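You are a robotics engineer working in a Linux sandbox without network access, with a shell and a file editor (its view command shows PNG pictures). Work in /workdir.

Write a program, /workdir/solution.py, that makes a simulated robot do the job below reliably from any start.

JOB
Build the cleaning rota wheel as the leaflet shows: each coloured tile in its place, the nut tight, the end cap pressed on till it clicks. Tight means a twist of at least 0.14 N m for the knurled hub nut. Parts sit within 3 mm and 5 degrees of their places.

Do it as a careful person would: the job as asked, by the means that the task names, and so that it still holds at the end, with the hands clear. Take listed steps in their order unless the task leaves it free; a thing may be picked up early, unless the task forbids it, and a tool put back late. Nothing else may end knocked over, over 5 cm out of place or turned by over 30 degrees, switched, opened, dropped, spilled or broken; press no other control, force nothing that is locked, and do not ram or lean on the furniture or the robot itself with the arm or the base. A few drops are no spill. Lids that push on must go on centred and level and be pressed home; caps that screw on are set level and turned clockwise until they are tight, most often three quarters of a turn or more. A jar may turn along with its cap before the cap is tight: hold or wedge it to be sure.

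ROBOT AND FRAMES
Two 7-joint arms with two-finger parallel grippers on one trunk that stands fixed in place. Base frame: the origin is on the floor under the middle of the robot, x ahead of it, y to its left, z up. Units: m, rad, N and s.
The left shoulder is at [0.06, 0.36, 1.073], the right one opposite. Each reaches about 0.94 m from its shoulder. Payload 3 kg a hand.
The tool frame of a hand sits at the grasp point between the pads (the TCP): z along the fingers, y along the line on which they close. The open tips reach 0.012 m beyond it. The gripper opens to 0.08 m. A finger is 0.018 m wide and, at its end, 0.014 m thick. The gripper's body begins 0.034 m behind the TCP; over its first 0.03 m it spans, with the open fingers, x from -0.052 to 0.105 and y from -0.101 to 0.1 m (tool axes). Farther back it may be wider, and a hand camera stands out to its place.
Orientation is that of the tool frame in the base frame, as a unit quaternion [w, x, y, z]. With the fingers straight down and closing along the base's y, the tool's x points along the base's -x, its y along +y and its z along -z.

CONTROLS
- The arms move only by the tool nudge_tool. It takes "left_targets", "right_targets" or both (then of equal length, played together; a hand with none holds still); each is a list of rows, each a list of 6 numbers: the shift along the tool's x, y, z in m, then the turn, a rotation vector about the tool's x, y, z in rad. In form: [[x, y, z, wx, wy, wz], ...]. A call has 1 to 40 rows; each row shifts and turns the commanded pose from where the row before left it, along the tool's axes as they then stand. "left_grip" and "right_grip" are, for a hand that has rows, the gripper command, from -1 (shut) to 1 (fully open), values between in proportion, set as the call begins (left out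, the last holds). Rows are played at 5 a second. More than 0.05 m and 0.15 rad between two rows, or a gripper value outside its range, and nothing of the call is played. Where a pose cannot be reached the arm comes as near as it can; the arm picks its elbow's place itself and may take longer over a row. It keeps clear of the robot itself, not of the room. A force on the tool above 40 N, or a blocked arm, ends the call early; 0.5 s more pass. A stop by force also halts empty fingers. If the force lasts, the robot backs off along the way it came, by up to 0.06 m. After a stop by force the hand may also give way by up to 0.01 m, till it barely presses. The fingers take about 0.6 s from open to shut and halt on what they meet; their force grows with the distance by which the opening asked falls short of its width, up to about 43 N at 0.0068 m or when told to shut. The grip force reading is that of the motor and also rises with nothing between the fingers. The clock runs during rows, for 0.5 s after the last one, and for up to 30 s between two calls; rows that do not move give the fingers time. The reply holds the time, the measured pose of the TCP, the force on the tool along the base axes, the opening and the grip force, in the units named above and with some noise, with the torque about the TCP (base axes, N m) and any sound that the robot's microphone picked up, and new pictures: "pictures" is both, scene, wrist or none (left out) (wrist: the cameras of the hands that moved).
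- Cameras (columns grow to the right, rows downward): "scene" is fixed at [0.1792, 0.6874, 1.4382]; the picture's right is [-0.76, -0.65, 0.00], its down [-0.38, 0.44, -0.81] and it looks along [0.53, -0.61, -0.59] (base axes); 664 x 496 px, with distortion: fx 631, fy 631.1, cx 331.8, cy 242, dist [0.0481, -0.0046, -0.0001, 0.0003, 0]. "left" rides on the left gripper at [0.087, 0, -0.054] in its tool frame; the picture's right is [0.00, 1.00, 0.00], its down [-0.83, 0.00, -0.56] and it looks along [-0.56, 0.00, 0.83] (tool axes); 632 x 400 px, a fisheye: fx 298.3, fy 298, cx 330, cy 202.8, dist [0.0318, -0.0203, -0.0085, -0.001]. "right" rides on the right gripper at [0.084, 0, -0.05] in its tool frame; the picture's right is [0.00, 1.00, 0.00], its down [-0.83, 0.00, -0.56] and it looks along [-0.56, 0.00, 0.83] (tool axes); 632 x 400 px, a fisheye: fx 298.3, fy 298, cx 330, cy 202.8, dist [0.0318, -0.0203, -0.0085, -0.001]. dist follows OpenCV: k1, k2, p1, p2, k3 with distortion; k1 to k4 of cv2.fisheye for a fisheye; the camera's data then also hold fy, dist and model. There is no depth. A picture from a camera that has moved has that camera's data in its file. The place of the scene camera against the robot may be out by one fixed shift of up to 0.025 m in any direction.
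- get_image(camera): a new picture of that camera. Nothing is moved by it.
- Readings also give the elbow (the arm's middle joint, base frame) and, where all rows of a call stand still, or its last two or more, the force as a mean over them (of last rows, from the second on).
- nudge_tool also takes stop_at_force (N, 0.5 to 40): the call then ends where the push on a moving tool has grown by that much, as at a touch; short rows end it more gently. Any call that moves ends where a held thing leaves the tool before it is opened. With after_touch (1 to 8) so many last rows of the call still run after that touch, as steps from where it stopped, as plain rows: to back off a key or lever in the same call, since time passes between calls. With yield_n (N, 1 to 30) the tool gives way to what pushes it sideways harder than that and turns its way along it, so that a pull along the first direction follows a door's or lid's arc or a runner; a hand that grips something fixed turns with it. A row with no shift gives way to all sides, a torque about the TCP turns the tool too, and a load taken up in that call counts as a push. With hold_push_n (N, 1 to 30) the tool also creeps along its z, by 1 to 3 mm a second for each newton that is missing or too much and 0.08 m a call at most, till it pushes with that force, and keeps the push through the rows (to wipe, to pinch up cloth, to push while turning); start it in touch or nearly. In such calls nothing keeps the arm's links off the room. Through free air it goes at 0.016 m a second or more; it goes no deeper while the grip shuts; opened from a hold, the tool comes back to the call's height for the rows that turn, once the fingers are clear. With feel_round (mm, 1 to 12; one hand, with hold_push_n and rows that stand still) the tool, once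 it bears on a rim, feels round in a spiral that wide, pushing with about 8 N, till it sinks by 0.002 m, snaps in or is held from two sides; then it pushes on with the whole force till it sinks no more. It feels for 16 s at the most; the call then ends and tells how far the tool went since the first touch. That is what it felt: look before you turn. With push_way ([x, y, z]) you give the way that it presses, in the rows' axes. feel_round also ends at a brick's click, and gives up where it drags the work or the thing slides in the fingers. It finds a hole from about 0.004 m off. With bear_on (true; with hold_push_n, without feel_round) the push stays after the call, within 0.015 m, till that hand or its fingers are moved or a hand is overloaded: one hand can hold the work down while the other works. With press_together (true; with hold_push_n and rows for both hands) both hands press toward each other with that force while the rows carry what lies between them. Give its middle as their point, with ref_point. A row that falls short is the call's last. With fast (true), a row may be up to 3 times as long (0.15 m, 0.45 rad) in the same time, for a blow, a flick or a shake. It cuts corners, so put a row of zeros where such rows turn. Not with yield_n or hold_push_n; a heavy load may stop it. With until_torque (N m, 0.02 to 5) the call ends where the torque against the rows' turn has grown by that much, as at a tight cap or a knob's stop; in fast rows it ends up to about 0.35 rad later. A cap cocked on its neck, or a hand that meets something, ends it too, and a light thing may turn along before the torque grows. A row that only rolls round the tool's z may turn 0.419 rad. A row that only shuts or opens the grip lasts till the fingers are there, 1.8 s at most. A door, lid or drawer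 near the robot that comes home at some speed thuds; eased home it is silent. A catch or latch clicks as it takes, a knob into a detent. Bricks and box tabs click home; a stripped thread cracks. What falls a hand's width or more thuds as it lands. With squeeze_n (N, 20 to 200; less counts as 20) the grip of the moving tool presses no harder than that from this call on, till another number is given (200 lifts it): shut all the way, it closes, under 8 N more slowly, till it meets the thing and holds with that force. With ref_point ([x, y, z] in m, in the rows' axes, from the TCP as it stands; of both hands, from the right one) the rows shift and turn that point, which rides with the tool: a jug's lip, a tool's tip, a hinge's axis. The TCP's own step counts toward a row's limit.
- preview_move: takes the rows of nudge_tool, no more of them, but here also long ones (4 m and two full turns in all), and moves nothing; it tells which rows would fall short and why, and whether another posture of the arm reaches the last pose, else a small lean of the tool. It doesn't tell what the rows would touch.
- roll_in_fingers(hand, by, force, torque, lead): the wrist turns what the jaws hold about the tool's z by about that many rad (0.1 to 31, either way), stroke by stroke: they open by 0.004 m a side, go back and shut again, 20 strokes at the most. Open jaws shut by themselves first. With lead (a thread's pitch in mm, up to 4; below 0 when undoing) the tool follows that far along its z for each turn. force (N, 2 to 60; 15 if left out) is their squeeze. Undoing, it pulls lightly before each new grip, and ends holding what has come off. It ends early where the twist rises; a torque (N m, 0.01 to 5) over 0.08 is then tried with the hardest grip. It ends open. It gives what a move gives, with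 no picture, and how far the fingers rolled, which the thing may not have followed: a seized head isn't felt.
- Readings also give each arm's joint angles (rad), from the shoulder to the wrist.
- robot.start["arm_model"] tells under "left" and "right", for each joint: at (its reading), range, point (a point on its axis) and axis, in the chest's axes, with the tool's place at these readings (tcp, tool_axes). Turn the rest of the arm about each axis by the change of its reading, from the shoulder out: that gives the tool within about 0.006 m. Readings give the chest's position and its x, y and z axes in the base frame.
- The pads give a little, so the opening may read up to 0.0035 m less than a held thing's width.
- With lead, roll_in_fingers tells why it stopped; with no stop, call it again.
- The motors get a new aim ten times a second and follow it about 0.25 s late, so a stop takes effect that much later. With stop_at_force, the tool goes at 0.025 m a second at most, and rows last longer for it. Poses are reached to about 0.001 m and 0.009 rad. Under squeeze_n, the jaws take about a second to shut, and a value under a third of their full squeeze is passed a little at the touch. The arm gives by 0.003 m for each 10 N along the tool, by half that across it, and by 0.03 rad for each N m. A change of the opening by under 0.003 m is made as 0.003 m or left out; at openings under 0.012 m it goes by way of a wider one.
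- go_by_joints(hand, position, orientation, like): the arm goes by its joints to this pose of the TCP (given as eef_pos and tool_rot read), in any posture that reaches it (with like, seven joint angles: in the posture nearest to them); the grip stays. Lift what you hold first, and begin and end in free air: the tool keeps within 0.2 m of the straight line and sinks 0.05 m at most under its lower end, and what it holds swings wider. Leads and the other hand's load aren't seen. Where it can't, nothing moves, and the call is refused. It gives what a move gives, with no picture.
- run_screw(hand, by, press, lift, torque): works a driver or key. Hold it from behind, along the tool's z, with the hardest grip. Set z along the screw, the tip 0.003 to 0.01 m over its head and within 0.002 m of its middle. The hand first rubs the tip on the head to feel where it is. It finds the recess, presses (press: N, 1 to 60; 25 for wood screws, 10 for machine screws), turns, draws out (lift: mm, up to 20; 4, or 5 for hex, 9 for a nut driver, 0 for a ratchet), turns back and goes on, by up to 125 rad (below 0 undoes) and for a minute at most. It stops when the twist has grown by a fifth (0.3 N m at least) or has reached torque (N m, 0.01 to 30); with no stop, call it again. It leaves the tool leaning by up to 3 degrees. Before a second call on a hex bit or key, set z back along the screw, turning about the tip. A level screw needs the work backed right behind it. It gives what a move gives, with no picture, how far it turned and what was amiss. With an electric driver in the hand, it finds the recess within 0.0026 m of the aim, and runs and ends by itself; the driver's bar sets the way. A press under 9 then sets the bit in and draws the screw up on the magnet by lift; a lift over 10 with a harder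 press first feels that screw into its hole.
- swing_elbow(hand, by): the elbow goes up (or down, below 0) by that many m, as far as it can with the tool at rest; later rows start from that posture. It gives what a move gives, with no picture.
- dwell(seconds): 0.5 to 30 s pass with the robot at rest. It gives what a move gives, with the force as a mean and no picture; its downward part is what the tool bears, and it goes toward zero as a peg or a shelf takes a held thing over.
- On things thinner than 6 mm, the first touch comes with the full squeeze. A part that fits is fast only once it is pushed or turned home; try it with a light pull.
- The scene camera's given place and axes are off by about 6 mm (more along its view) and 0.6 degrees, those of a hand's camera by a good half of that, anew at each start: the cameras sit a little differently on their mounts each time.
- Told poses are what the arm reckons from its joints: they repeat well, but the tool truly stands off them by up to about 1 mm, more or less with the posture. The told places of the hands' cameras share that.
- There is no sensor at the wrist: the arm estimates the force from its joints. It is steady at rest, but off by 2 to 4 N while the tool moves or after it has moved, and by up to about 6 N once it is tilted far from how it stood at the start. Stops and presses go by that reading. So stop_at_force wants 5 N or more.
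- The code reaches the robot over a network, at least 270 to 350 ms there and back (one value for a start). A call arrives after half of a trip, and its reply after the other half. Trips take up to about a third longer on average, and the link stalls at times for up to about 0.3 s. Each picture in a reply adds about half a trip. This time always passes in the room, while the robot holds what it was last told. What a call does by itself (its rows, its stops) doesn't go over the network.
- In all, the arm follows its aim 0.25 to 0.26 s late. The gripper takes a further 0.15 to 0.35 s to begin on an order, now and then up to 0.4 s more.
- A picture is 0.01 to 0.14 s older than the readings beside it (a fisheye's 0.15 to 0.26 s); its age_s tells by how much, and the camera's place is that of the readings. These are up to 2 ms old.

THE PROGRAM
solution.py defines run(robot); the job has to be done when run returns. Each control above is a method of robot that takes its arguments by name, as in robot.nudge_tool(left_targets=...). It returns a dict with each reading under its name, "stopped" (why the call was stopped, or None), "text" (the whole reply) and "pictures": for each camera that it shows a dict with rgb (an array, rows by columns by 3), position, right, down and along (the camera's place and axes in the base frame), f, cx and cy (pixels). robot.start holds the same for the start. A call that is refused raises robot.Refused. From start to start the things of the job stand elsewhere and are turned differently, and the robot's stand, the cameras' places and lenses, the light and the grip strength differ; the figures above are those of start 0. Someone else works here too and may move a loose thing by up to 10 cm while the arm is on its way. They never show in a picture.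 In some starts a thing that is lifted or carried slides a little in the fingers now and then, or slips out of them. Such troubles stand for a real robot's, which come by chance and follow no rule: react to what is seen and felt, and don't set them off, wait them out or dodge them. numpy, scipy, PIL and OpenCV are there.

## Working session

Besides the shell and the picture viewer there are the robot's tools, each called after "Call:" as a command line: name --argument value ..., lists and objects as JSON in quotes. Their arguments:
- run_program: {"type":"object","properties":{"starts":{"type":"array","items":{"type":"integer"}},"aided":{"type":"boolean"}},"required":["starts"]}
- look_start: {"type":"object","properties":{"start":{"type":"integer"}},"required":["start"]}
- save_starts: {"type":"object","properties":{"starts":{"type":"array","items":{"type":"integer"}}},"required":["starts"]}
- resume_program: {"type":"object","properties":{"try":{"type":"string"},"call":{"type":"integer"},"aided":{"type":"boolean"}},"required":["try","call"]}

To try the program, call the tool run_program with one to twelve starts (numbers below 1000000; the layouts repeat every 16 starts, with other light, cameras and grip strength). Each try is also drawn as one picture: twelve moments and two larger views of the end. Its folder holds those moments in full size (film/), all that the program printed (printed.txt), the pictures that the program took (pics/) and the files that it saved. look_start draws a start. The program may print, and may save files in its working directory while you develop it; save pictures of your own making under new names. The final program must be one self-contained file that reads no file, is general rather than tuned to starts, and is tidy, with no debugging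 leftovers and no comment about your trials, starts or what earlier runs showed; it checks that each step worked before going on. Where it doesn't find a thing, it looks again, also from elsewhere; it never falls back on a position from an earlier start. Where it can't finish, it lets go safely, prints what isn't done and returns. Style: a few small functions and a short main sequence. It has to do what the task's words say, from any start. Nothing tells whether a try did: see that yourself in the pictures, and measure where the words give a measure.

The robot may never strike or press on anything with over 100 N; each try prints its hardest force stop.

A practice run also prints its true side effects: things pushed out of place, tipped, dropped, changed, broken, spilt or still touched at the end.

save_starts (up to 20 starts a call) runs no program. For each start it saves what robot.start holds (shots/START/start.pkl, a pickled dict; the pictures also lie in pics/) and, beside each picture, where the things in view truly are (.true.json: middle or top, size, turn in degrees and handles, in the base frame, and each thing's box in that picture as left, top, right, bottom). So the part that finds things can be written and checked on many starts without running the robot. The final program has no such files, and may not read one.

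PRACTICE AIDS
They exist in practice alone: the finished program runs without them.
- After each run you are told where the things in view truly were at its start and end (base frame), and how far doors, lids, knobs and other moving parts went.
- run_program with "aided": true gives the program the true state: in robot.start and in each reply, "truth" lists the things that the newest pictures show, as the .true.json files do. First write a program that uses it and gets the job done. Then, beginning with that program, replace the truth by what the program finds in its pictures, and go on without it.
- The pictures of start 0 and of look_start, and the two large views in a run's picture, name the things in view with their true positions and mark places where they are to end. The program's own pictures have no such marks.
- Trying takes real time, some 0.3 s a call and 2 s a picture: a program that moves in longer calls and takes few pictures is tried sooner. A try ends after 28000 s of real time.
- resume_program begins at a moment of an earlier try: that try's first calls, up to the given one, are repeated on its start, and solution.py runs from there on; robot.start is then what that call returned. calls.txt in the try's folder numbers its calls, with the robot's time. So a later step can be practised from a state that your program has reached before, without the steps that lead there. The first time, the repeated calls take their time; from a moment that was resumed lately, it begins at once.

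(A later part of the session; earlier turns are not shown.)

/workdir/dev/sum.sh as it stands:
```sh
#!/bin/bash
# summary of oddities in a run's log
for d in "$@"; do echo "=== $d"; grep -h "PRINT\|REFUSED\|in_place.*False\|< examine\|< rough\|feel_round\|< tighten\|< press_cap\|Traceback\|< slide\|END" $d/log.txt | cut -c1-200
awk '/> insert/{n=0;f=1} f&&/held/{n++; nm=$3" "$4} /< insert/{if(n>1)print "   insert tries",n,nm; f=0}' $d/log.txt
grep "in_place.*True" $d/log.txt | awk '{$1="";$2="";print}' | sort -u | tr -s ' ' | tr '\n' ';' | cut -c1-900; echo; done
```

```bash
cd /workdir; dev/sum.sh runs/022_*; for d in runs/022_*; do echo $d; grep "week disc" $d/log.txt | grep -v '^\[[0-9]*\] >' | tail -7 | cut -c1-210; done
```

```text
=== runs/022_start17
[51] PRINT the blue tile is not where it was; looking again
[77] < examine middle [ 665.7  -243.64  748.  ] tilt 1 toward -107 h 167 TRUE [] cpu 2.2
[200] < slide_base checkpoint 200 cpu 0.1
[249]   . nudge r 3 {'hold_push_n': 5, 'feel_round': 2, 'push_way': [-0.6391382513453577, 0.005735392048443311, 0.7690704785292757]} t=516.2 [0.6712, 0.0453, 0.7718] F [0.1, 0.8, 2.4] op 0.0369  the r
[338] < tighten <class 'numpy.bool'> cpu 0.4
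[349] < slide_base checkpoint 349 cpu 0.1
[376] < press_cap True cpu 0.7
[378] END cpu 40.962358484
 blue tile True [ 0.34 0.09 -0.02] r[-1.02 -0.91 0.59]; brass collar True [-0.3 0.4 0.23] r[-0.08 0.29 0. ]; end cap True [0.26 0.13 2.53] r[ 0.15 1.09 -0. ]; green tile True [ 0.14 0.2 -0.37] r[-1.85 -1.19 -0.37]; hub nut True [ 0.02 -0.54 -1.11] r[ 1.07 -0.16 0. ]; orange tile True [-0.05 -0.46 0.98] r[ 0.81 -1.38 0.02]; purple tile True [-0.39 -0.17 0.11] r[ 0.03 0.29 -0.55]; red tile True [ 0.14 -0.07 -1.74] r[-1.84 1.64 -0.7 ]; room number wheel True [ 0.08 -0.13 -0.48] r[ 0.15 0.15 -0.16]; spacer bush True [ 0.46 -0.9 0.62] r[-0.58 -0.33 0. ]; week disc True [-0.27 -0.38 -0.92] r[0.4 0.12 0. ]; yellow tile True [-0.16 -0.52 0.11] r[-0.08 -0.03 0.75];

=== runs/022_start18
[213]   . nudge r 3 {'hold_push_n': 5, 'feel_round': 2, 'push_way': [-0.5578083593983505, 0.0077990129780295125, 0.8299331356090618]} t=456.1 [0.6908, 0.0398, 0.7718] F [0.0, 1.0, 0.5] op 0.0369  the 
[252]   . nudge r 3 {'hold_push_n': 5, 'feel_round': 2, 'push_way': [-0.6374133210127669, 0.007912363968743008, 0.7704814421463387]} t=540.7 [0.6935, 0.0375, 0.8083] F [-2.6, 0.8, 0.4] op 0.0527  the 
[272]   . nudge l 3 {'hold_push_n': 5, 'feel_round': 2, 'push_way': [-0.645315860551193, -0.000864302505877157, 0.7639153703796331]} t=584.7 [0.6921, 0.0467, 0.8192] F [0.7, 0.1, 0.5] op 0.0248  the l
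[314] < tighten <class 'numpy.bool'> cpu 0.4
[343] < press_cap True cpu 0.7
[345] END cpu 25.611891565
   insert tries 2 orange tile
   insert tries 2 hub nut
 blue tile True [ 0.43 0.23 -0.11] r[-1.04 -1.07 0.44]; brass collar True [-0.32 -0.36 0.07] r[-0.06 0.02 0. ]; end cap True [-0.14 -0.27 2.39] r[-0.28 0.38 -0. ]; green tile True [-0.13 0.27 -0.61] r[-1.25 -1.14 -0.43]; hub nut True [ 0.06 -1.57 -0.09] r[-2.07 0.07 -0.02]; orange tile True [ 0.05 -0.05 0.65] r[-0.49 -1.12 -0.17]; purple tile True [-0.19 -0.45 -0.04] r[0.55 0.79 0.28]; red tile True [ 0.77 0.15 -1.88] r[-1.5 0.68 -0.11]; room number wheel True [ 0.16 -0.52 -0.44] r[ 0.29 0.12 -0.24]; spacer bush True [-0.32 -0.76 0.31] r[ 0.02 -0.4 0. ]; week disc True [ 0.31 -1.12 -0.89] r[-0.08 -0.17 0. ]; yellow tile True [0.01 0.34 0.1 ] r[ 0.45 -0.18 0.1 ];

=== runs/022_start19
[126] PRINT the purple tile is not where it was; looking again
[150] < examine middle [ 570.77 -248.29  747.99] tilt 2 toward 70 h 60 TRUE [] cpu 2.5
[223] < slide_base checkpoint 223 cpu 0.1
[257]   . nudge l 3 {'hold_push_n': 5, 'feel_round': 2, 'push_way': [-0.6399061681247836, -0.0008026148029389168, 0.7684526347181942]} t=583.7 [0.6675, 0.055, 0.7931] F [-1.5, 1.2, -0.3] op 0.0328  th
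[276]   . nudge r 3 {'hold_push_n': 5, 'feel_round': 2, 'push_way': [-0.6442255609943295, 0.0008394677774289927, 0.7648350945500553]} t=629.1 [0.6693, 0.0453, 0.808] F [2.9, -1.1, 0.8] op 0.0529  the 
[330] < tighten <class 'numpy.bool'> cpu 0.4
[341] < slide_base checkpoint 341 cpu 0.1
[370] < press_cap True cpu 0.7
[372] END cpu 37.776458999
 blue tile True [-0.22 -0.34 -0.17] r[-0.93 -0.39 0.3 ]; brass collar True [ 0.2 -0.19 0.29] r[ 0.51 0.53 -0. ]; end cap True [0.15 0.05 1.78] r[-0.55 1.11 0. ]; green tile True [-0.22 -0.77 0. ] r[ 0.54 0.71 -0.13]; hub nut True [-0.63 0.29 -0.25] r[-0.41 0.91 -0.01]; orange tile True [0.11 0.02 0.14] r[ 0.36 -0.59 0.04]; purple tile True [-0.36 0.09 -0.18] r[ 1.01 0.61 -0.36]; red tile True [ 0.46 -0.59 -0.77] r[ 0.31 -0.73 0.59]; room number wheel True [ 0.31 0.25 -0.52] r[0.26 0.18 0.34]; spacer bush True [0.31 0.05 0.14] r[ 0.22 -0.09 0. ]; week disc True [ 0.34 -0.14 -0.66] r[-0.28 -0.66 -0. ]; yellow tile True [-0.09 -0.32 -0.32] r[-0.52 0.09 0.01];

=== runs/022_start20
[174] < slide_base checkpoint 174 cpu 0.1
[239]   . nudge r 3 {'hold_push_n': 5, 'feel_round': 2, 'push_way': [-0.6357885856059562, -0.00515001209533128, 0.7718460674179768]} t=483.3 [0.6711, 0.0461, 0.7711] F [-1.8, -0.2, 1.9] op 0.0371  the
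[257] PRINT the base is not where it was; looking again
[271] < examine middle [943.12 291.57 749.5 ] tilt 0 toward -90 h -1 TRUE [] cpu 2.0
[285] PRINT the base is not where it was; looking again
[299] < examine middle [943.48 291.59 749.5 ] tilt 0 toward -123 h -1 TRUE [] cpu 1.4
[350]   . nudge l 3 {'hold_push_n': 5, 'feel_round': 2, 'push_way': [-0.6358202922561913, 0.0014986983934513476, 0.7718356754247481]} t=740.8 [0.669, 0.0556, 0.82] F [1.0, 2.7, 0.6] op 0.0245  the lef
[385] < tighten <class 'numpy.bool'> cpu 0.4
[396] < slide_base checkpoint 396 cpu 0.2
[423] < press_cap True cpu 0.7
[425] END cpu 37.272952473
   insert tries 5 orange tile
 blue tile True [-0.37 -0.05 -0.48] r[-0.77 0.07 0.15]; brass collar True [-0.55 -0.14 -0.05] r[-0.13 -0.05 0. ]; end cap True [-0.11 -0.11 1.59] r[-0.44 0.64 -0. ]; green tile True [-0.17 -0.59 -0.05] r[-0.1 0.04 0.04]; hub nut True [ 0.28 -1.06 0.46] r[-1.2 -0.92 -0. ]; orange tile True [-1.09 -0.64 0.1 ] r[-1.73 1.69 -0.18]; purple tile True [-0.2 -0.48 -0.43] r[ 0.68 0.99 -0.06]; red tile True [ 0.85 0.44 -1.06] r[-0.64 0.5 -0.05]; room number wheel True [ 0.06 0.3 -0.29] r[0. 0.08 0.15]; spacer bush True [ 0.38 -0.83 -0.21] r[-0.87 0.26 -0. ]; week disc True [-0.35 -0.54 -0.45] r[-0.36 -0.08 -0. ]; yellow tile True [-0.22 -0.31 -0.08] r[-0.25 0.41 0.25];

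=== runs/022_start21
[91] PRINT the yellow tile slipped out on its way; looking again
[119] < examine middle [608.56 311.6  748.  ] tilt 0 toward 61 h -154 TRUE [] cpu 2.6
[168] PRINT the purple tile is not where it was; looking again
[194] < examine middle [ 571.76 -105.49  747.99] tilt 3 toward -2 h 180 TRUE [] cpu 2.1
[253] < slide_base checkpoint 253 cpu 0.2
[301]   . nudge r 3 {'hold_push_n': 5, 'feel_round': 2, 'push_way': [-0.6376510328699491, 0.0062361959204879636, 0.7703001169286736]} t=630.7 [0.6715, 0.0472, 0.7718] F [1.1, -1.9, 3.7] op 0.036  the 
[321]   . nudge l 3 {'hold_push_n': 5, 'feel_round': 2, 'push_way': [-0.5721358479101437, 0.0015930139243806943, 0.8201573226173]} t=678.5 [0.6675, 0.0528, 0.7937] F [-0.2, 2.2, 2.8] op 0.0326  the le
[356]   . nudge l 3 {'hold_push_n': 5, 'feel_round': 2, 'push_way': [-0.6343042071197414, 0.0011080842143999514, 0.7730827542893262]} t=752.0 [0.6696, 0.0564, 0.8218] F [-0.7, 1.0, 1.9] op 0.0241  the
[391] < tighten <class 'numpy.bool'> cpu 0.4
[402] < slide_base checkpoint 402 cpu 0.2
[429] < press_cap True cpu 0.7
[431] END cpu 47.950350038
   insert tries 2 orange tile
 blue tile True [ 0.11 0.05 -0.13] r[-0.46 -0.71 0.4 ]; brass collar True [-0.61 0.02 0.29] r[0.56 0.43 0. ]; end cap True [ 0.24 -0.38 1.35] r[-0.64 0.44 -0. ]; green tile True [-0.47 -0.49 -0.19] r[ 0.01 0.58 -0. ]; hub nut True [ 0.47 -1.4 0.12] r[-2.4 -1.23 0.02]; orange tile True [-0.02 -0.05 0.48] r[ 0.02 -0.99 -0.05]; purple tile True [-0.15 -0.12 -0.37] r[ 0.61 -0.58 -0.4 ]; red tile True [ 0.25 -0.04 0.07] r[ 0.43 -0.32 0.53]; room number wheel True [-0.32 0.31 -0.43] r[0.19 0.31 0.16]; spacer bush True [ 0.04 -0.21 -0.1 ] r[-0.51 0.23 0. ]; week disc True [ 0.07 -0.32 -0.55] r[-0.06 0.15 0. ]; yellow tile True [0.21 0.42 0.02] r[-0.76 0.33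 -0.37];

=== runs/022_start22
[125] PRINT the purple tile slid in the fingers; looking again
[157] < examine middle [572.5  -93.53 748.  ] tilt 1 toward 33 h 162 TRUE [] cpu 2.2
[214] < slide_base checkpoint 214 cpu 0.2
[280]   . nudge r 3 {'hold_push_n': 5, 'feel_round': 2, 'push_way': [-0.5684835170991218, 0.0004581640227204753, 0.8226945246398212]} t=601.1 [0.6687, 0.0477, 0.7707] F [1.0, 0.2, 3.0] op 0.0367  the 
[317]   . nudge r 3 {'hold_push_n': 5, 'feel_round': 2, 'push_way': [-0.6398341078299107, 0.0043971418577925525, 0.7685004746914504]} t=689.4 [0.6732, 0.0455, 0.8079] F [0.4, 0.6, 0.9] op 0.0522  the 
[377] < tighten <class 'numpy.bool'> cpu 0.4
[388] < slide_base checkpoint 388 cpu 0.2
[415] < press_cap True cpu 0.8
[417] END cpu 34.812012671
   insert tries 5 orange tile
 blue tile True [-0.21 -0.29 -0.76] r[-1.87 -0.2 0.54]; brass collar True [-0.26 0.42 -0.27] r[-0.59 -0.19 -0. ]; end cap True [ 0.27 -0.12 1.29] r[-0.57 0.58 0. ]; green tile True [ 0.03 -0.39 0.44] r[-0.73 -0.59 -0.31]; hub nut True [-0.28 0.06 -0.88] r[-0.11 -0.08 0. ]; orange tile True [-0.14 -0.34 -0.54] r[-2.72 0.57 -0.31]; purple tile True [-0.15 -0.74 -0.15] r[0.54 0.98 0.45]; red tile True [ 0.55 0.12 -0.67] r[ 0.85 -0.53 0.23]; room number wheel True [ 0.26 -0.19 -0.36] r[ 0.12 0.15 -0.23]; spacer bush True [-0.23 -0.71 -0.35] r[-0.24 0.63 0. ]; week disc True [-0.31 -0.11 -0.67] r[0.01 0.01 0. ]; yellow tile True [-0.19 -0.41 -0.38] r[-1.53 0.86 -0.21];

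runs/022_start17
[55]   fit#38 week disc share=0.83 at [ 823.99 -287.3   739.91] h=0.0 tilt=0.0 change [ 1.99  2.7  -0.09] r[0.02 0.01 0.01]
[55]   fit#39 week disc share=0.27 at [ 801.62 -281.97  739.98] h=-0.0 tilt=0.0 change [-0.38  4.03 -0.02] r[-0. -0. -0.]
[55]   fit#40 week disc share=0.21 at [ 843.92 -295.99  740.02] h=-0.0 tilt=0.0 change [ 1.92 -3.99  0.02] r[-0. -0. -0.]
[276]   fit#105 week disc share=1.00 at [ 823.26 -287.53  740.23] h=-23.0 tilt=0.0 change [-0.58 -0.49  0.32] r[ 0.   -0.01 -0.  ]
[281]   fit#106 week disc share=0.95 at [671.94  51.98 853.79] h=-6.4 tilt=0.1 change [ 0.39 -0.14  0.25] r[-0.06 -0.1   0.05] held [-7.06  0.39 15.5 ]
[289]   fit#109 week disc share=1.00 at [672.35  50.99 790.29] h=-7.0 tilt=0.4 change [-0.27 -0.38 -0.92] r[0.4  0.12 0.  ]
[289] in_place week disc True [-0.27 -0.38 -0.92] r[0.4  0.12 0.  ]
runs/022_start18
[44]   fit#25 week disc share=0.83 at [ 848.73 -279.26  739.91] h=0.0 tilt=0.0 change [ 2.73 -1.26 -0.09] r[0.02 0.01 0.01]
[44]   fit#26 week disc share=0.21 at [ 854.37 -288.2   739.95] h=0.0 tilt=0.0 change [-1.63  7.8  -0.05] r[0. 0. 0.]
[243]   fit#83 week disc share=1.00 at [ 848.53 -277.98  740.18] h=-11.1 tilt=0.0 change [-0.44  1.22  0.27] r[-0. -0. -0.]
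[248]   fit#84 week disc share=0.98 at [693.87  42.12 852.53] h=-6.1 tilt=0.9 change [-0.36 -0.    0.09] r[-0.18 -0.25  0.21] held [-7.59 -0.35 15.69]
[255]   fit#87 week disc share=1.00 at [694.7   41.7  790.44] h=-5.8 tilt=0.2 change [ 0.31 -1.12 -0.89] r[-0.08 -0.17  0.  ]
[255] in_place week disc True [ 0.31 -1.12 -0.89] r[-0.08 -0.17  0.  ]
runs/022_start19
[130]   fit#56 week disc share=0.88 at [ 843.39 -232.86  739.89] h=0.0 tilt=0.0 change [ 1.39  1.14 -0.11] r[0.02 0.01 0.01]
[130]   fit#57 week disc share=0.33 at [ 847.97 -254.61  740.  ] h=0.0 tilt=0.0 change [-4.03 -2.61 -0.  ] r[0. 0. 0.]
[130]   fit#58 week disc share=0.25 at [ 845.94 -211.65  739.98] h=0.0 tilt=0.0 change [ 1.94  2.35 -0.02] r[0.01 0.   0.  ]
[266]   fit#102 week disc share=1.00 at [ 844.61 -231.77  740.35] h=-3.7 tilt=0.0 change [1.14 1.16 0.45] r[-0.01 -0.   -0.  ]
[271]   fit#103 week disc share=0.98 at [669.57  51.96 855.89] h=4.4 tilt=0.3 change [-0.2  -0.19  0.64] r[-0.23 -0.17  0.16] held [-6.52 -0.14 15.42]
[279]   fit#106 week disc share=1.00 at [669.98  50.17 790.99] h=4.3 tilt=0.7 change [ 0.34 -0.14 -0.66] r[-0.28 -0.66 -0.  ]
[279] in_place week disc True [ 0.34 -0.14 -0.66] r[-0.28 -0.66 -0.  ]
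runs/022_start20
[288]   fit#108 week disc share=0.87 at [ 859.81 -227.3   739.89] h=0.0 tilt=0.0 change [ 1.81  0.7  -0.11] r[0.02 0.01 0.01]
[288]   fit#109 week disc share=0.15 at [ 866.23 -236.59  739.95] h=0.0 tilt=0.0 change [-3.77  7.41 -0.05] r[ 0. -0.  0.]
[288]   fit#110 week disc share=0.35 at [ 859.43 -204.4   739.97] h=0.0 tilt=0.0 change [-0.57  3.6  -0.03] r[0. 0. 0.]
[323]   fit#125 week disc share=1.00 at [ 860.92 -227.36  740.21] h=-12.1 tilt=0.0 change [1.1  0.18 0.33] r[-0.01 -0.   -0.  ]
[328]   fit#126 week disc share=1.00 at [672.44  50.99 855.68] h=4.4 tilt=1.0 change [ 0.69 -0.31  0.58] r[-0.13 -0.26  0.15] held [-6.44  0.75 14.92]
[335]   fit#129 week disc share=1.00 at [672.22  50.11 790.76] h=4.5 tilt=0.4 change [-0.35 -0.54 -0.45] r[-0.36 -0.08 -0.  ]
[335] in_place week disc True [-0.35 -0.54 -0.45] r[-0.36 -0.08 -0.  ]
runs/022_start21
[94]   fit#55 week disc share=0.23 at [ 841.7  -312.5   739.99] h=0.0 tilt=0.0 change [-0.3  -0.5  -0.01] r[ 0. -0.  0.]
[172]   fit#94 week disc share=0.87 at [ 831.55 -293.05  739.89] h=0.0 tilt=0.0 change [-0.45  2.95 -0.11] r[0.02 0.01 0.01]
[172]   fit#95 week disc share=0.42 at [ 808.74 -292.21  739.99] h=0.0 tilt=0.0 change [-3.26  3.79 -0.01] r[-0.01 -0.01  0.  ]
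[330]   fit#145 week disc share=1.00 at [ 832.04 -291.66  740.37] h=-0.2 tilt=0.0 change [0.49 1.39 0.49] r[-0.01  0.   -0.01]
[335]   fit#146 week disc share=1.00 at [671.41  51.85 852.68] h=6.2 tilt=0.6 change [-0.24  0.18  0.74] r[ 0.03 -0.21  0.14] held [-5.93 -0.28 15.52]
[341]   fit#149 week disc share=1.00 at [672.62  51.08 790.81] h=5.7 tilt=0.3 change [ 0.07 -0.32 -0.55] r[-0.06  0.15  0.  ]
[341] in_place week disc True [ 0.07 -0.32 -0.55] r[-0.06  0.15  0.  ]
runs/022_start22
[44]   fit#26 week disc share=0.90 at [ 844.85 -228.32  739.87] h=0.0 tilt=0.0 change [ 0.85  1.68 -0.13] r[0.02 0.   0.01]
[129]   fit#61 week disc share=0.85 at [ 845.11 -228.56  739.87] h=0.0 tilt=0.0 change [ 1.11  3.44 -0.13] r[0.02 0.   0.01]
[308]   fit#127 week disc share=1.00 at [ 843.58 -230.71  740.22] h=-26.3 tilt=0.0 change [-0.42 -2.61  0.35] r[-0.01 -0.01 -0.01]
[313]   fit#128 week disc share=0.98 at [672.72  52.01 855.05] h=5.5 tilt=0.5 change [ 0.54 -0.55  0.39] r[-0.02  0.01 -0.03] held [-6.79  0.38 15.17]
[320]   fit#131 week disc share=1.00 at [671.82  50.03 790.79] h=5.7 tilt=0.2 change [-0.31 -0.11 -0.67] r[0.01 0.01 0.  ]
[320] in_place week disc True [-0.31 -0.11 -0.67] r[0.01 0.01 0.  ]
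```

View /workdir/runs/022_start21/film.png

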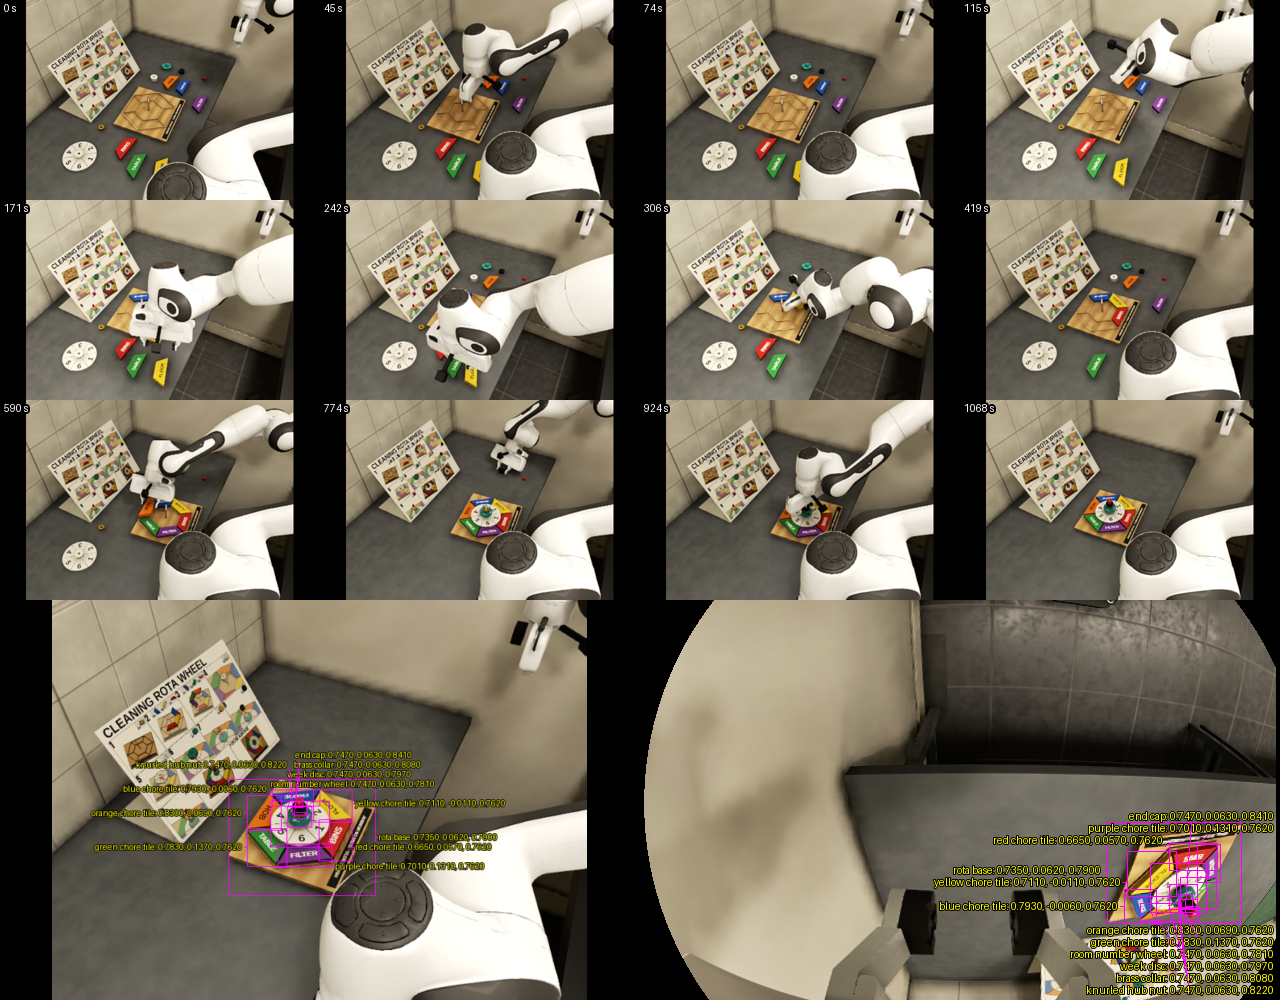

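```bash
cd /workdir; cat dev/fv.py; cat dev/t_share.py; sed -n '/^\[24[5-9]\]\|^\[25[0-8]\]/p' runs/022_start20/log.txt | cut -c1-220 | head -60
```

```text
"""python3 dev/fv.py run fitno [fitno...] : refit with current code and draw"""
import sys,pickle,json,time,types,glob
exec(open('/workdir/dev/main.py').read())
np.set_printoptions(precision=2,suppress=True,linewidth=200)
PARTS={p.name:p for p in [make_base(),*make_kit().values()]}
def rundir(r): return glob.glob(f"/workdir/runs/{int(str(r).split(chr(58))[0]):03d}_start"+(str(r).split(chr(58))[1] if chr(58) in str(r) else "*"))[0]
def loadview(r,name):
    v=pickle.load(open(f'{rundir(r)}/fits/{name}.pkl','rb'))
    view=View(v['picture'],types.SimpleNamespace(pose=v['tool'],opening=v['opening'],mount_error=v['err'])); view.truth=v['truth']
    return view
def load(r,n):
    f=pickle.load(open(f'{rundir(r)}/fits/f{int(n):04d}.pkl','rb'))
    return f,loadview(r,f['view'])
def draw(view,part,poses,solids=(),S=2):
    im=cv2.resize(view.rgb.clip(0,255).astype(np.uint8),None,fx=S,fy=S,interpolation=cv2.INTER_CUBIC)
    for pose,c in zip(poses,[(0,255,255),(255,0,255),(0,255,0)]):
        P=moved(pose,part.edges[:,:3]); ok=view.shows(P,solids)
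        for p in view.pixels(P[ok]): cv2.circle(im,(int(round((p[0]+.5)*S-.5)),int(round((p[1]+.5)*S-.5))),1,c,-1)
    return im
if __name__=='__main__':
    ims=[]
    for n in sys.argv[2:]:
        f,view=load(sys.argv[1],n); part=PARTS[f['name']]
        pose,share=fit(view,part,f['start'],f['spread'],f['solids'],f['about'],f['search'])
        print(n,f['name'],'was %.2f now %.2f'%(f['share'],share),pose[:3,3]*1e3,'tilt %.1f'%(tilt(pose)/DEG))
        ims.append(draw(view,part,[f['start'],pose],f['solids'],2 if len(sys.argv)<5 else 1))
    if len(ims)>2:
        ims+= [ims[0]*0]*(len(ims)%2); ims=[np.hstack(ims[i:i+2]) for i in range(0,len(ims),2)]
    cv2.imwrite('/tmp/v.png',np.vstack(ims)[...,::-1])
import glob,pickle,sys,collections,numpy as np
S=collections.defaultdict(list)
for d in sum([glob.glob(f'/workdir/runs/{int(r):03d}_*') for r in sys.argv[1:]],[]):
    fs=[pickle.load(open(f,'rb')) for f in sorted(glob.glob(d+'/fits/f*.pkl'))]
    cnt=collections.Counter(f['view'] for f in fs)
    for f in fs:
        if cnt[f['view']]>3 or (cnt[f['view']]>1 and all(g['name']==f['name'] for g in fs if g['view']==f['view'])) : continue
        sp=tuple(np.round(f['spread'],4)); kind='held' if f['about'] is not None else 'table' if sp[2]==0.0004 else 'post' if sp[0]==0.0005 else 'any' if sp[2]==0.006 else 'base'
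        S[(f['name'] if 'tile' not in f['name'] else 'tile',kind)].append(round(f['share'],2))
for k in sorted(S): print(k,len(S[k]),[float(x) for x in sorted(S[k])[:12]],'median',np.median(S[k]))
[245]   . go_by l 0  t=498.7 [0.9397, 0.2923, 0.9305] F [0.9, 1.2, 1.3] op 0.0302 ('q', [0.021, 1.026, 0.077, 1.103, -0.241, 0.321, -2.929]) 
[246]   . nudge l 5  t=500.6 [0.9392, 0.2912, 0.8108] F [0.0, -0.1, 1.6] op 0.0302  
[247]   . nudge l 1 {'left_grip': 0.275} t=502.1 [0.9393, 0.2913, 0.8112] F [0.3, -0.9, 1.6] op 0.0511  
[248]   fit#87 room number wheel share=1.00 at [942.18 291.18 739.87] h=-1.4 tilt=0.0 change [-2.23 -0.77  0.13] r[ 0.04  0.04 -0.11]
[249]   . nudge l 2  t=504.5 [0.9384, 0.2913, 0.7839] F [0.6, -0.1, 0.8] op 0.0511  
[250]   . nudge l 5 {'stop_at_force': 9} t=506.4 [0.9378, 0.2911, 0.7619] F [0.2, 1.1, 1.0] op 0.0511  
[251]   . nudge l 1 {'left_grip': -1.0} t=508.5 [0.9376, 0.2912, 0.7617] F [0.3, 0.6, 0.3] op 0.0335  
[252]   . nudge l 31  t=515.5 [0.6695, 0.0502, 0.8765] F [1.2, -0.2, -1.2] op 0.0331  
[252] > insert
[253]   fit#88 room number wheel share=0.95 at [673.9   50.46 855.24] h=4.6 tilt=0.6 change [0.21 0.03 0.71] r[ 0.08  0.12 -0.17] held [-9.99 -0.03 19.21]
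[253]   fit#89 base share=0.49 at [671.55  51.32 740.28] h=4.4 tilt=0.2 change [-0.89  0.84 -0.08] r[ 0.01 -0.01 -0.09]
[253] > put_back
[254]   . nudge l 37  t=525.1 [0.9382, 0.2903, 0.7802] F [0.5, 0.2, -0.5] op 0.0331  
[255]   . nudge l 5 {'stop_at_force': 6} t=527.0 [0.9378, 0.2915, 0.7623] F [0.2, 0.3, -0.3] op 0.0331  
[256]   . nudge l 1 {'left_grip': 0.1} t=528.2 [0.9379, 0.2916, 0.7624] F [0.3, 0.6, 1.0] op 0.0443  
[257]   . nudge l 2  t=529.4 [0.9374, 0.2909, 0.8059] F [0.3, 1.3, 0.2] op 0.0443  
[257] < put_back <class 'NoneType'> cpu 0.0
[257] PRINT the base is not where it was; looking again
[257] > survey room number wheel
[258]   . nudge l 5  t=531.4 [0.9379, 0.2913, 0.9314] F [0.9, 0.6, 0.2] op 0.0443  
```

```bash
cd /workdir; for s in 20 22; do echo == $s; awk '/> mount orange/{f=1} f{print} /in_place orange tile True/{if(f)exit}' runs/022_start$s/log.txt | cut -c1-230 | tail -52; done
```

```text
== 20
[183]   . nudge r 1 {'right_grip': -1.0} t=377.7 [0.7682, -0.1856, 0.7614] F [0.1, -0.3, 0.8] op 0.0432  
[184]   . nudge r 38  t=386.1 [0.6727, -0.1575, 0.792] F [-0.7, 2.2, 1.9] op 0.0432  
[185]   . nudge r 7 {'stop_at_force': 7} t=388.4 [0.6722, -0.1571, 0.7615] F [-1.7, 0.5, 2.5] op 0.0432  
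[186]   . nudge r 1 {'right_grip': 0.33} t=389.6 [0.6718, -0.158, 0.7604] F [-0.1, 2.1, 0.7] op 0.0533  
[187]   . nudge r 2  t=390.8 [0.6713, -0.158, 0.8054] F [-0.1, 0.6, 0.9] op 0.0533  
[188]   fit#68 orange tile share=0.99 at [ 671.96 -179.96  740.44] h=0.5 tilt=0.1 change [0.08 0.04 0.44] r[ 0.08 -0.01  0.52]
[188] < mount checkpoint 188 cpu 3.3
[188] > mount orange tile
[188] > best_plan orange tile
[188] < best_plan right take [ 0.67 -0.2   0.76] aim 91->94 lean 30->30 roll 0 back 0.016 open 0.060 lift 0.04 seating True goal [0.75 0.06] cost 0.2 q [0.03 0.44 0.14 1.93 0.66 0.8  1.25] cpu 0.2
[189]   . nudge r 5  t=394.0 [0.6721, -0.1585, 0.9301] F [0.8, -0.2, 0.0] op 0.0533  
[190]   . go_by r 0  t=398.0 [0.672, -0.1966, 0.93] F [0.7, 0.4, 0.6] op 0.0533 ('q', [0.021, 0.414, 0.15, 1.929, 0.644, 0.831, 1.269]) 
[191]   . nudge r 5  t=399.8 [0.6728, -0.1953, 0.8134] F [0.3, 0.5, 1.3] op 0.0533  
[192]   . nudge r 1 {'right_grip': 0.505} t=401.2 [0.6724, -0.1955, 0.8131] F [0.2, 1.0, 1.7] op 0.0601  
[193]   fit#69 orange tile share=0.99 at [ 672.51 -180.01  740.39] h=0.5 tilt=0.0 change [ 0.54 -0.05 -0.05] r[-0.04 -0.   -0.03]
[194]   . nudge r 2  t=403.7 [0.6726, -0.1955, 0.7845] F [-1.4, 0.1, 1.3] op 0.0601  
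[195]   . nudge r 5 {'stop_at_force': 9} t=405.5 [0.6727, -0.1966, 0.763] F [0.4, -0.3, 1.9] op 0.0601  
[196]   . nudge r 1 {'right_grip': -1.0} t=407.4 [0.6727, -0.1967, 0.7629] F [0.4, -0.3, 1.8] op 0.0432  
[197]   . nudge r 16  t=411.5 [0.7555, 0.0433, 0.8068] F [2.1, 0.0, 1.4] op 0.0432  
[197] > insert
[198]   fit#70 orange tile share=0.97 at [755.19  59.39 783.84] h=4.4 tilt=1.4 change [ 0.76 -0.26  0.04] r[-0.77  0.18  0.01] held [ 2.83  0.76 27.69]
[198]   fit#71 base share=0.98 at [673.18  50.66 740.56] h=4.6 tilt=0.4 change [ 0.61 -1.79  0.53] r[-0.05  0.25  0.3 ]
[199]   . nudge r 3 {'stop_at_force': 10} t=414.4 [0.7557, 0.0403, 0.7846] F [1.6, 0.5, 1.3] op 0.0432  
[200]   . nudge r 5 {'stop_at_force': 6} t=416.4 [0.7558, 0.0411, 0.7799] F [-0.9, 0.1, 0.9] op 0.0432  stopped in row 5 (right hand): the force on the tool changed by as much as was asked; the commanded pose now lies on the row's
[201]   . nudge r 2  t=417.6 [0.756, 0.0406, 0.8055] F [1.8, 0.5, -1.1] op 0.0432  
[202]   fit#72 orange tile share=0.95 at [754.98  57.74 782.92] h=4.9 tilt=0.2 change [0.63 0.23 0.07] r[-0.96  0.28 -0.1 ] held [ 3.27  0.63 27.91]
[202]   fit#73 base share=1.00 at [672.97  51.02 740.67] h=4.7 tilt=0.4 change [-0.18  0.37  0.1 ] r[-0.03  0.04  0.04]
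[203]   . nudge r 2 {'stop_at_force': 10} t=420.5 [0.7556, 0.0412, 0.7852] F [1.0, 1.3, -0.3] op 0.0432  
[204]   . nudge r 5 {'stop_at_force': 6} t=422.4 [0.7559, 0.0407, 0.779] F [-2.0, -0.5, 0.4] op 0.0432  stopped in row 5 (right hand): the force on the tool changed by as much as was asked; the commanded pose now lies on the row's
[205]   . nudge r 1  t=423.6 [0.7552, 0.0411, 0.8046] F [1.4, 1.3, -1.6] op 0.0432  
[206]   fit#74 orange tile share=0.95 at [754.21  58.36 782.33] h=4.5 tilt=0.3 change [0.21 0.17 0.11] r[-0.86  0.32 -0.06] held [ 3.24  0.21 27.85]
[206]   fit#75 base share=0.99 at [672.77  50.96 740.69] h=4.7 tilt=0.4 change [-0.21 -0.04  0.03] r[ 0.   -0.   -0.01]
[207]   . nudge r 2 {'stop_at_force': 10} t=426.4 [0.7559, 0.0398, 0.7852] F [-0.2, 1.2, 0.5] op 0.0432  
[208]   . nudge r 5 {'stop_at_force': 6} t=428.6 [0.756, 0.0402, 0.7801] F [-0.4, -0.9, 0.7] op 0.0432  stopped in row 5 (right hand): the force on the tool changed by as much as was asked; the commanded pose now lies on the row's
[209]   . nudge r 1  t=429.7 [0.7569, 0.039, 0.8045] F [1.3, 1.5, 1.1] op 0.0432  
[210]   fit#76 orange tile share=0.97 at [755.86  55.91 782.16] h=4.6 tilt=0.7 change [ 0.34 -0.01 -0.13] r[-1.4   0.3  -0.19] held [ 2.96  0.34 27.96]
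[210]   fit#77 base share=0.99 at [673.07  50.85 740.61] h=4.7 tilt=0.4 change [ 0.3  -0.13 -0.08] r[ 0.   -0.01  0.  ]
[211]   . nudge r 2 {'stop_at_force': 10} t=432.6 [0.7556, 0.0417, 0.7858] F [-1.2, -1.1, 2.2] op 0.0432  
[212]   . nudge r 1 {'stop_at_force': 10} t=433.6 [0.7571, 0.0413, 0.7853] F [0.0, 0.2, 0.1] op 0.0432  
[213]   . nudge r 5 {'stop_at_force': 6} t=435.1 [0.7572, 0.0413, 0.7826] F [0.1, 1.1, 1.7] op 0.0432  stopped in row 3 (right hand): the force on the tool changed by as much as was asked; the commanded pose now lies on the row's 
[214]   . nudge r 2  t=436.3 [0.7573, 0.0412, 0.8079] F [0.4, 0.5, -1.0] op 0.0432  
[215]   fit#78 orange tile share=0.97 at [756.13  58.74 785.56] h=4.6 tilt=0.1 change [ 0.44  0.1  -0.17] r[-1.43  0.38 -0.2 ] held [ 3.04  0.44 28.05]
[215]   fit#79 base share=1.00 at [673.06  51.19 740.66] h=4.7 tilt=0.4 change [0.01 0.34 0.05] r[-0.01  0.03 -0.01]
[216]   . nudge r 3 {'stop_at_force': 10} t=439.3 [0.7545, 0.0403, 0.7837] F [-0.8, 1.1, 0.5] op 0.0432  
[217]   . nudge r 1 {'stop_at_force': 10} t=440.3 [0.7552, 0.0406, 0.7854] F [0.6, 0.4, -0.7] op 0.0432  
[218]   . nudge r 5 {'stop_at_force': 6} t=442.1 [0.7552, 0.0399, 0.7772] F [-0.1, -0.8, 1.1] op 0.0432  
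[218] < insert <class 'numpy.ndarray'> cpu 0.3
[219]   . nudge r 1 {'right_grip': 0.33} t=443.6 [0.7552, 0.04, 0.7772] F [-1.2, 0.0, 0.3] op 0.0533  
[220]   . nudge r 2  t=444.9 [0.7549, 0.0391, 0.8218] F [0.2, 0.5, 1.2] op 0.0533  
[221]   fit#80 base share=0.82 at [673.11  50.92 740.41] h=4.6 tilt=0.4 change [ 0.03 -0.27 -0.25] r[-0.01 -0.01 -0.03]
[221]   fit#81 orange tile share=0.98 at [754.14  56.87 753.99] h=4.4 tilt=2.8 change [-1.09 -0.64  0.1 ] r[-1.73  1.69 -0.18]
[221] in_place orange tile True [-1.09 -0.64  0.1 ] r[-1.73  1.69 -0.18]
== 22
[228]   fit#103 orange tile share=0.99 at [ 711.19 -180.45  740.17] h=-29.5 tilt=0.0 change [-0.37 -0.73  0.17] r[0.02 0.01 0.53]
[228] < mount checkpoint 228 cpu 3.3
[228] > mount orange tile
[228] > best_plan orange tile
[228] < best_plan right take [ 0.7  -0.19  0.76] aim 61->95 lean 30->30 roll 0 back 0.016 open 0.060 lift 0.04 seating True goal [0.76 0.06] cost 0.4 q [0.12 0.45 0.11 1.98 0.78 0.49 1.64] cpu 0.1
[229]   . nudge r 5  t=502.8 [0.7112, -0.18, 0.9296] F [0.4, -1.0, -0.3] op 0.0529  
[230]   . go_by r 0  t=506.9 [0.7034, -0.1945, 0.9297] F [0.4, 0.5, 2.2] op 0.0529 ('q', [0.136, 0.415, 0.089, 1.977, 0.764, 0.513, 1.665]) 
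[231]   . nudge r 5  t=508.7 [0.7029, -0.194, 0.8129] F [0.3, 0.3, 0.9] op 0.0529  
[232]   . nudge r 1 {'right_grip': 0.505} t=510.2 [0.7027, -0.1942, 0.8127] F [0.6, 0.3, 0.4] op 0.0601  
[233]   fit#104 orange tile share=0.90 at [ 710.6  -181.24  740.33] h=-29.5 tilt=0.0 change [-0.13 -0.98  0.16] r[-0.02  0.   -0.06]
[234]   . nudge r 2  t=512.7 [0.7027, -0.1952, 0.7853] F [1.2, 1.0, 1.0] op 0.0601  
[235]   . nudge r 5 {'stop_at_force': 9} t=514.6 [0.7033, -0.1951, 0.7624] F [0.9, 0.3, 0.5] op 0.0601  
[236]   . nudge r 1 {'right_grip': -1.0} t=516.5 [0.7032, -0.195, 0.7624] F [0.7, 0.3, 0.4] op 0.0428  
[237]   . nudge r 16  t=520.5 [0.7566, 0.0446, 0.8053] F [0.1, 0.2, -1.1] op 0.0428  
[237] > insert
[238]   fit#105 orange tile share=0.93 at [755.54  59.77 783.56] h=5.5 tilt=0.9 change [ 0.35 -0.18  0.25] r[-0.84  0.31 -0.04] held [ 2.45  0.35 26.61]
[238]   fit#106 base share=0.94 at [672.98  49.93 740.42] h=5.7 tilt=0.3 change [-0.77 -2.32  0.65] r[-0.03  0.2   0.2 ]
[239]   . nudge r 3 {'stop_at_force': 10} t=523.5 [0.7559, 0.0431, 0.7849] F [0.4, 0.6, 1.2] op 0.0428  
[240]   . nudge r 1 {'stop_at_force': 10} t=524.6 [0.7562, 0.0415, 0.7846] F [0.0, 0.2, 0.4] op 0.0428  
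[241]   . nudge r 1 {'stop_at_force': 10} t=525.7 [0.7557, 0.042, 0.7843] F [0.2, 0.3, 0.1] op 0.0428  
[242]   . nudge r 1 {'stop_at_force': 10} t=526.7 [0.7562, 0.0431, 0.7847] F [0.5, 0.3, -0.3] op 0.0428  
[243]   . nudge r 1 {'stop_at_force': 10} t=527.7 [0.7565, 0.042, 0.7841] F [1.5, 0.8, 0.2] op 0.0428  
[244]   . nudge r 5 {'stop_at_force': 6} t=529.4 [0.7559, 0.0422, 0.7805] F [0.3, 1.4, -0.3] op 0.0428  stopped in row 4 (right hand): the force on the tool changed by as much as was asked; the commanded pose now lies on the row's
[245]   . nudge r 2  t=530.8 [0.7555, 0.0423, 0.8054] F [0.7, 0.9, -0.1] op 0.0428  
[246]   fit#107 orange tile share=0.95 at [754.57  58.07 783.88] h=5.5 tilt=0.2 change [ 0.36 -0.04  0.18] r[-0.79  0.33 -0.07] held [ 2.54  0.36 26.74]
[246]   fit#108 base share=0.99 at [672.9   50.05 740.48] h=5.7 tilt=0.4 change [-0.07  0.13  0.06] r[-0.05  0.06  0.02]
[247]   . nudge r 3 {'stop_at_force': 10} t=533.7 [0.7559, 0.0427, 0.7848] F [0.8, 1.5, 0.6] op 0.0428  
[248]   . nudge r 5 {'stop_at_force': 6} t=535.7 [0.7557, 0.0432, 0.7797] F [-1.0, -0.8, 0.8] op 0.0428  stopped in row 5 (right hand): the force on the tool changed by as much as was asked; the commanded pose now lies on the row'
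[249]   . nudge r 1  t=536.7 [0.7549, 0.0431, 0.8037] F [-0.3, -0.2, -0.2] op 0.0428  
[250]   fit#109 orange tile share=0.98 at [754.09  59.39 782.85] h=5.8 tilt=0.3 change [ 0.01 -0.09  0.17] r[-0.59  0.16 -0.08] held [ 2.49  0.01 26.73]
[250]   fit#110 base share=0.98 at [672.8   50.14 740.27] h=5.7 tilt=0.4 change [-0.09  0.1  -0.21] r[-0.06  0.03  0.04]
[251]   . nudge r 3 {'stop_at_force': 10} t=539.6 [0.7568, 0.0407, 0.7846] F [0.8, 1.1, -0.4] op 0.0428  
[252]   . nudge r 1 {'stop_at_force': 10} t=540.7 [0.7554, 0.0426, 0.7847] F [-0.3, 0.5, -0.5] op 0.0428  
[253]   . nudge r 1 {'stop_at_force': 10} t=541.8 [0.7569, 0.042, 0.7835] F [-0.4, 0.9, 0.6] op 0.0428  
[254]   . nudge r 5 {'stop_at_force': 6} t=543.8 [0.7566, 0.0422, 0.7806] F [-0.3, 0.1, 0.8] op 0.0428  stopped in row 5 (right hand): the force on the tool changed by as much as was asked; the commanded pose now lies on the row's
[255]   . nudge r 2  t=545.0 [0.7565, 0.0411, 0.8052] F [0.0, 0.4, -0.5] op 0.0428  
[256]   fit#111 orange tile share=0.93 at [755.66  56.58 783.78] h=5.6 tilt=0.7 change [ 0.2  -0.29  0.01] r[-1.11  0.08 -0.02] held [ 2.24  0.2  26.77]
[256]   fit#112 base share=0.99 at [672.81  50.12 740.42] h=5.7 tilt=0.4 change [ 0.01 -0.02  0.14] r[-0.   -0.03 -0.01]
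[257]   . nudge r 3 {'stop_at_force': 10} t=548.0 [0.7566, 0.0437, 0.7844] F [0.9, 0.3, 1.1] op 0.0428  
[258]   . nudge r 5 {'stop_at_force': 6} t=549.8 [0.7562, 0.0436, 0.78] F [-0.5, 0.3, 0.3] op 0.0428  stopped in row 5 (right hand): the force on the tool changed by as much as was asked; the commanded pose now lies on the row's l
[259]   . nudge r 2  t=551.1 [0.7564, 0.0431, 0.8045] F [0.5, 0.2, 0.6] op 0.0428  
[260]   fit#113 orange tile share=0.98 at [755.04  59.24 783.02] h=5.7 tilt=0.4 change [ 0.26 -0.04 -0.02] r[-1.22  0.2  -0.08] held [ 2.44  0.26 26.92]
[260]   fit#114 base share=0.99 at [672.94  50.2  740.51] h=5.8 tilt=0.4 change [0.13 0.07 0.09] r[-0.01 -0.01  0.03]
[261]   . nudge r 3 {'stop_at_force': 10} t=554.0 [0.7549, 0.0427, 0.7849] F [0.2, -0.5, 0.2] op 0.0428  
[262]   . nudge r 1 {'stop_at_force': 10} t=555.0 [0.755, 0.0427, 0.7849] F [-1.0, -0.3, 0.3] op 0.0428  
[263]   . nudge r 5 {'stop_at_force': 6} t=556.8 [0.7555, 0.0422, 0.7765] F [-1.1, -0.8, 3.8] op 0.0428  
[263] < insert <class 'numpy.ndarray'> cpu 0.3
[264]   . nudge r 1 {'right_grip': 0.33} t=558.1 [0.7557, 0.0425, 0.7749] F [0.5, 0.2, 1.1] op 0.0529  
[265]   . nudge r 2  t=559.3 [0.755, 0.0415, 0.8197] F [-0.3, 0.6, 0.6] op 0.0529  
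[266]   fit#115 base share=0.85 at [672.74  50.18 740.25] h=5.7 tilt=0.4 change [-0.2   0.   -0.26] r[ 0.04  0.01 -0.09]
[266]   fit#116 orange tile share=0.90 at [754.55  57.98 753.22] h=5.3 tilt=3.0 change [-0.14 -0.34 -0.54] r[-2.72  0.57 -0.31]
[266] in_place orange tile True [-0.14 -0.34 -0.54] r[-2.72  0.57 -0.31]
```

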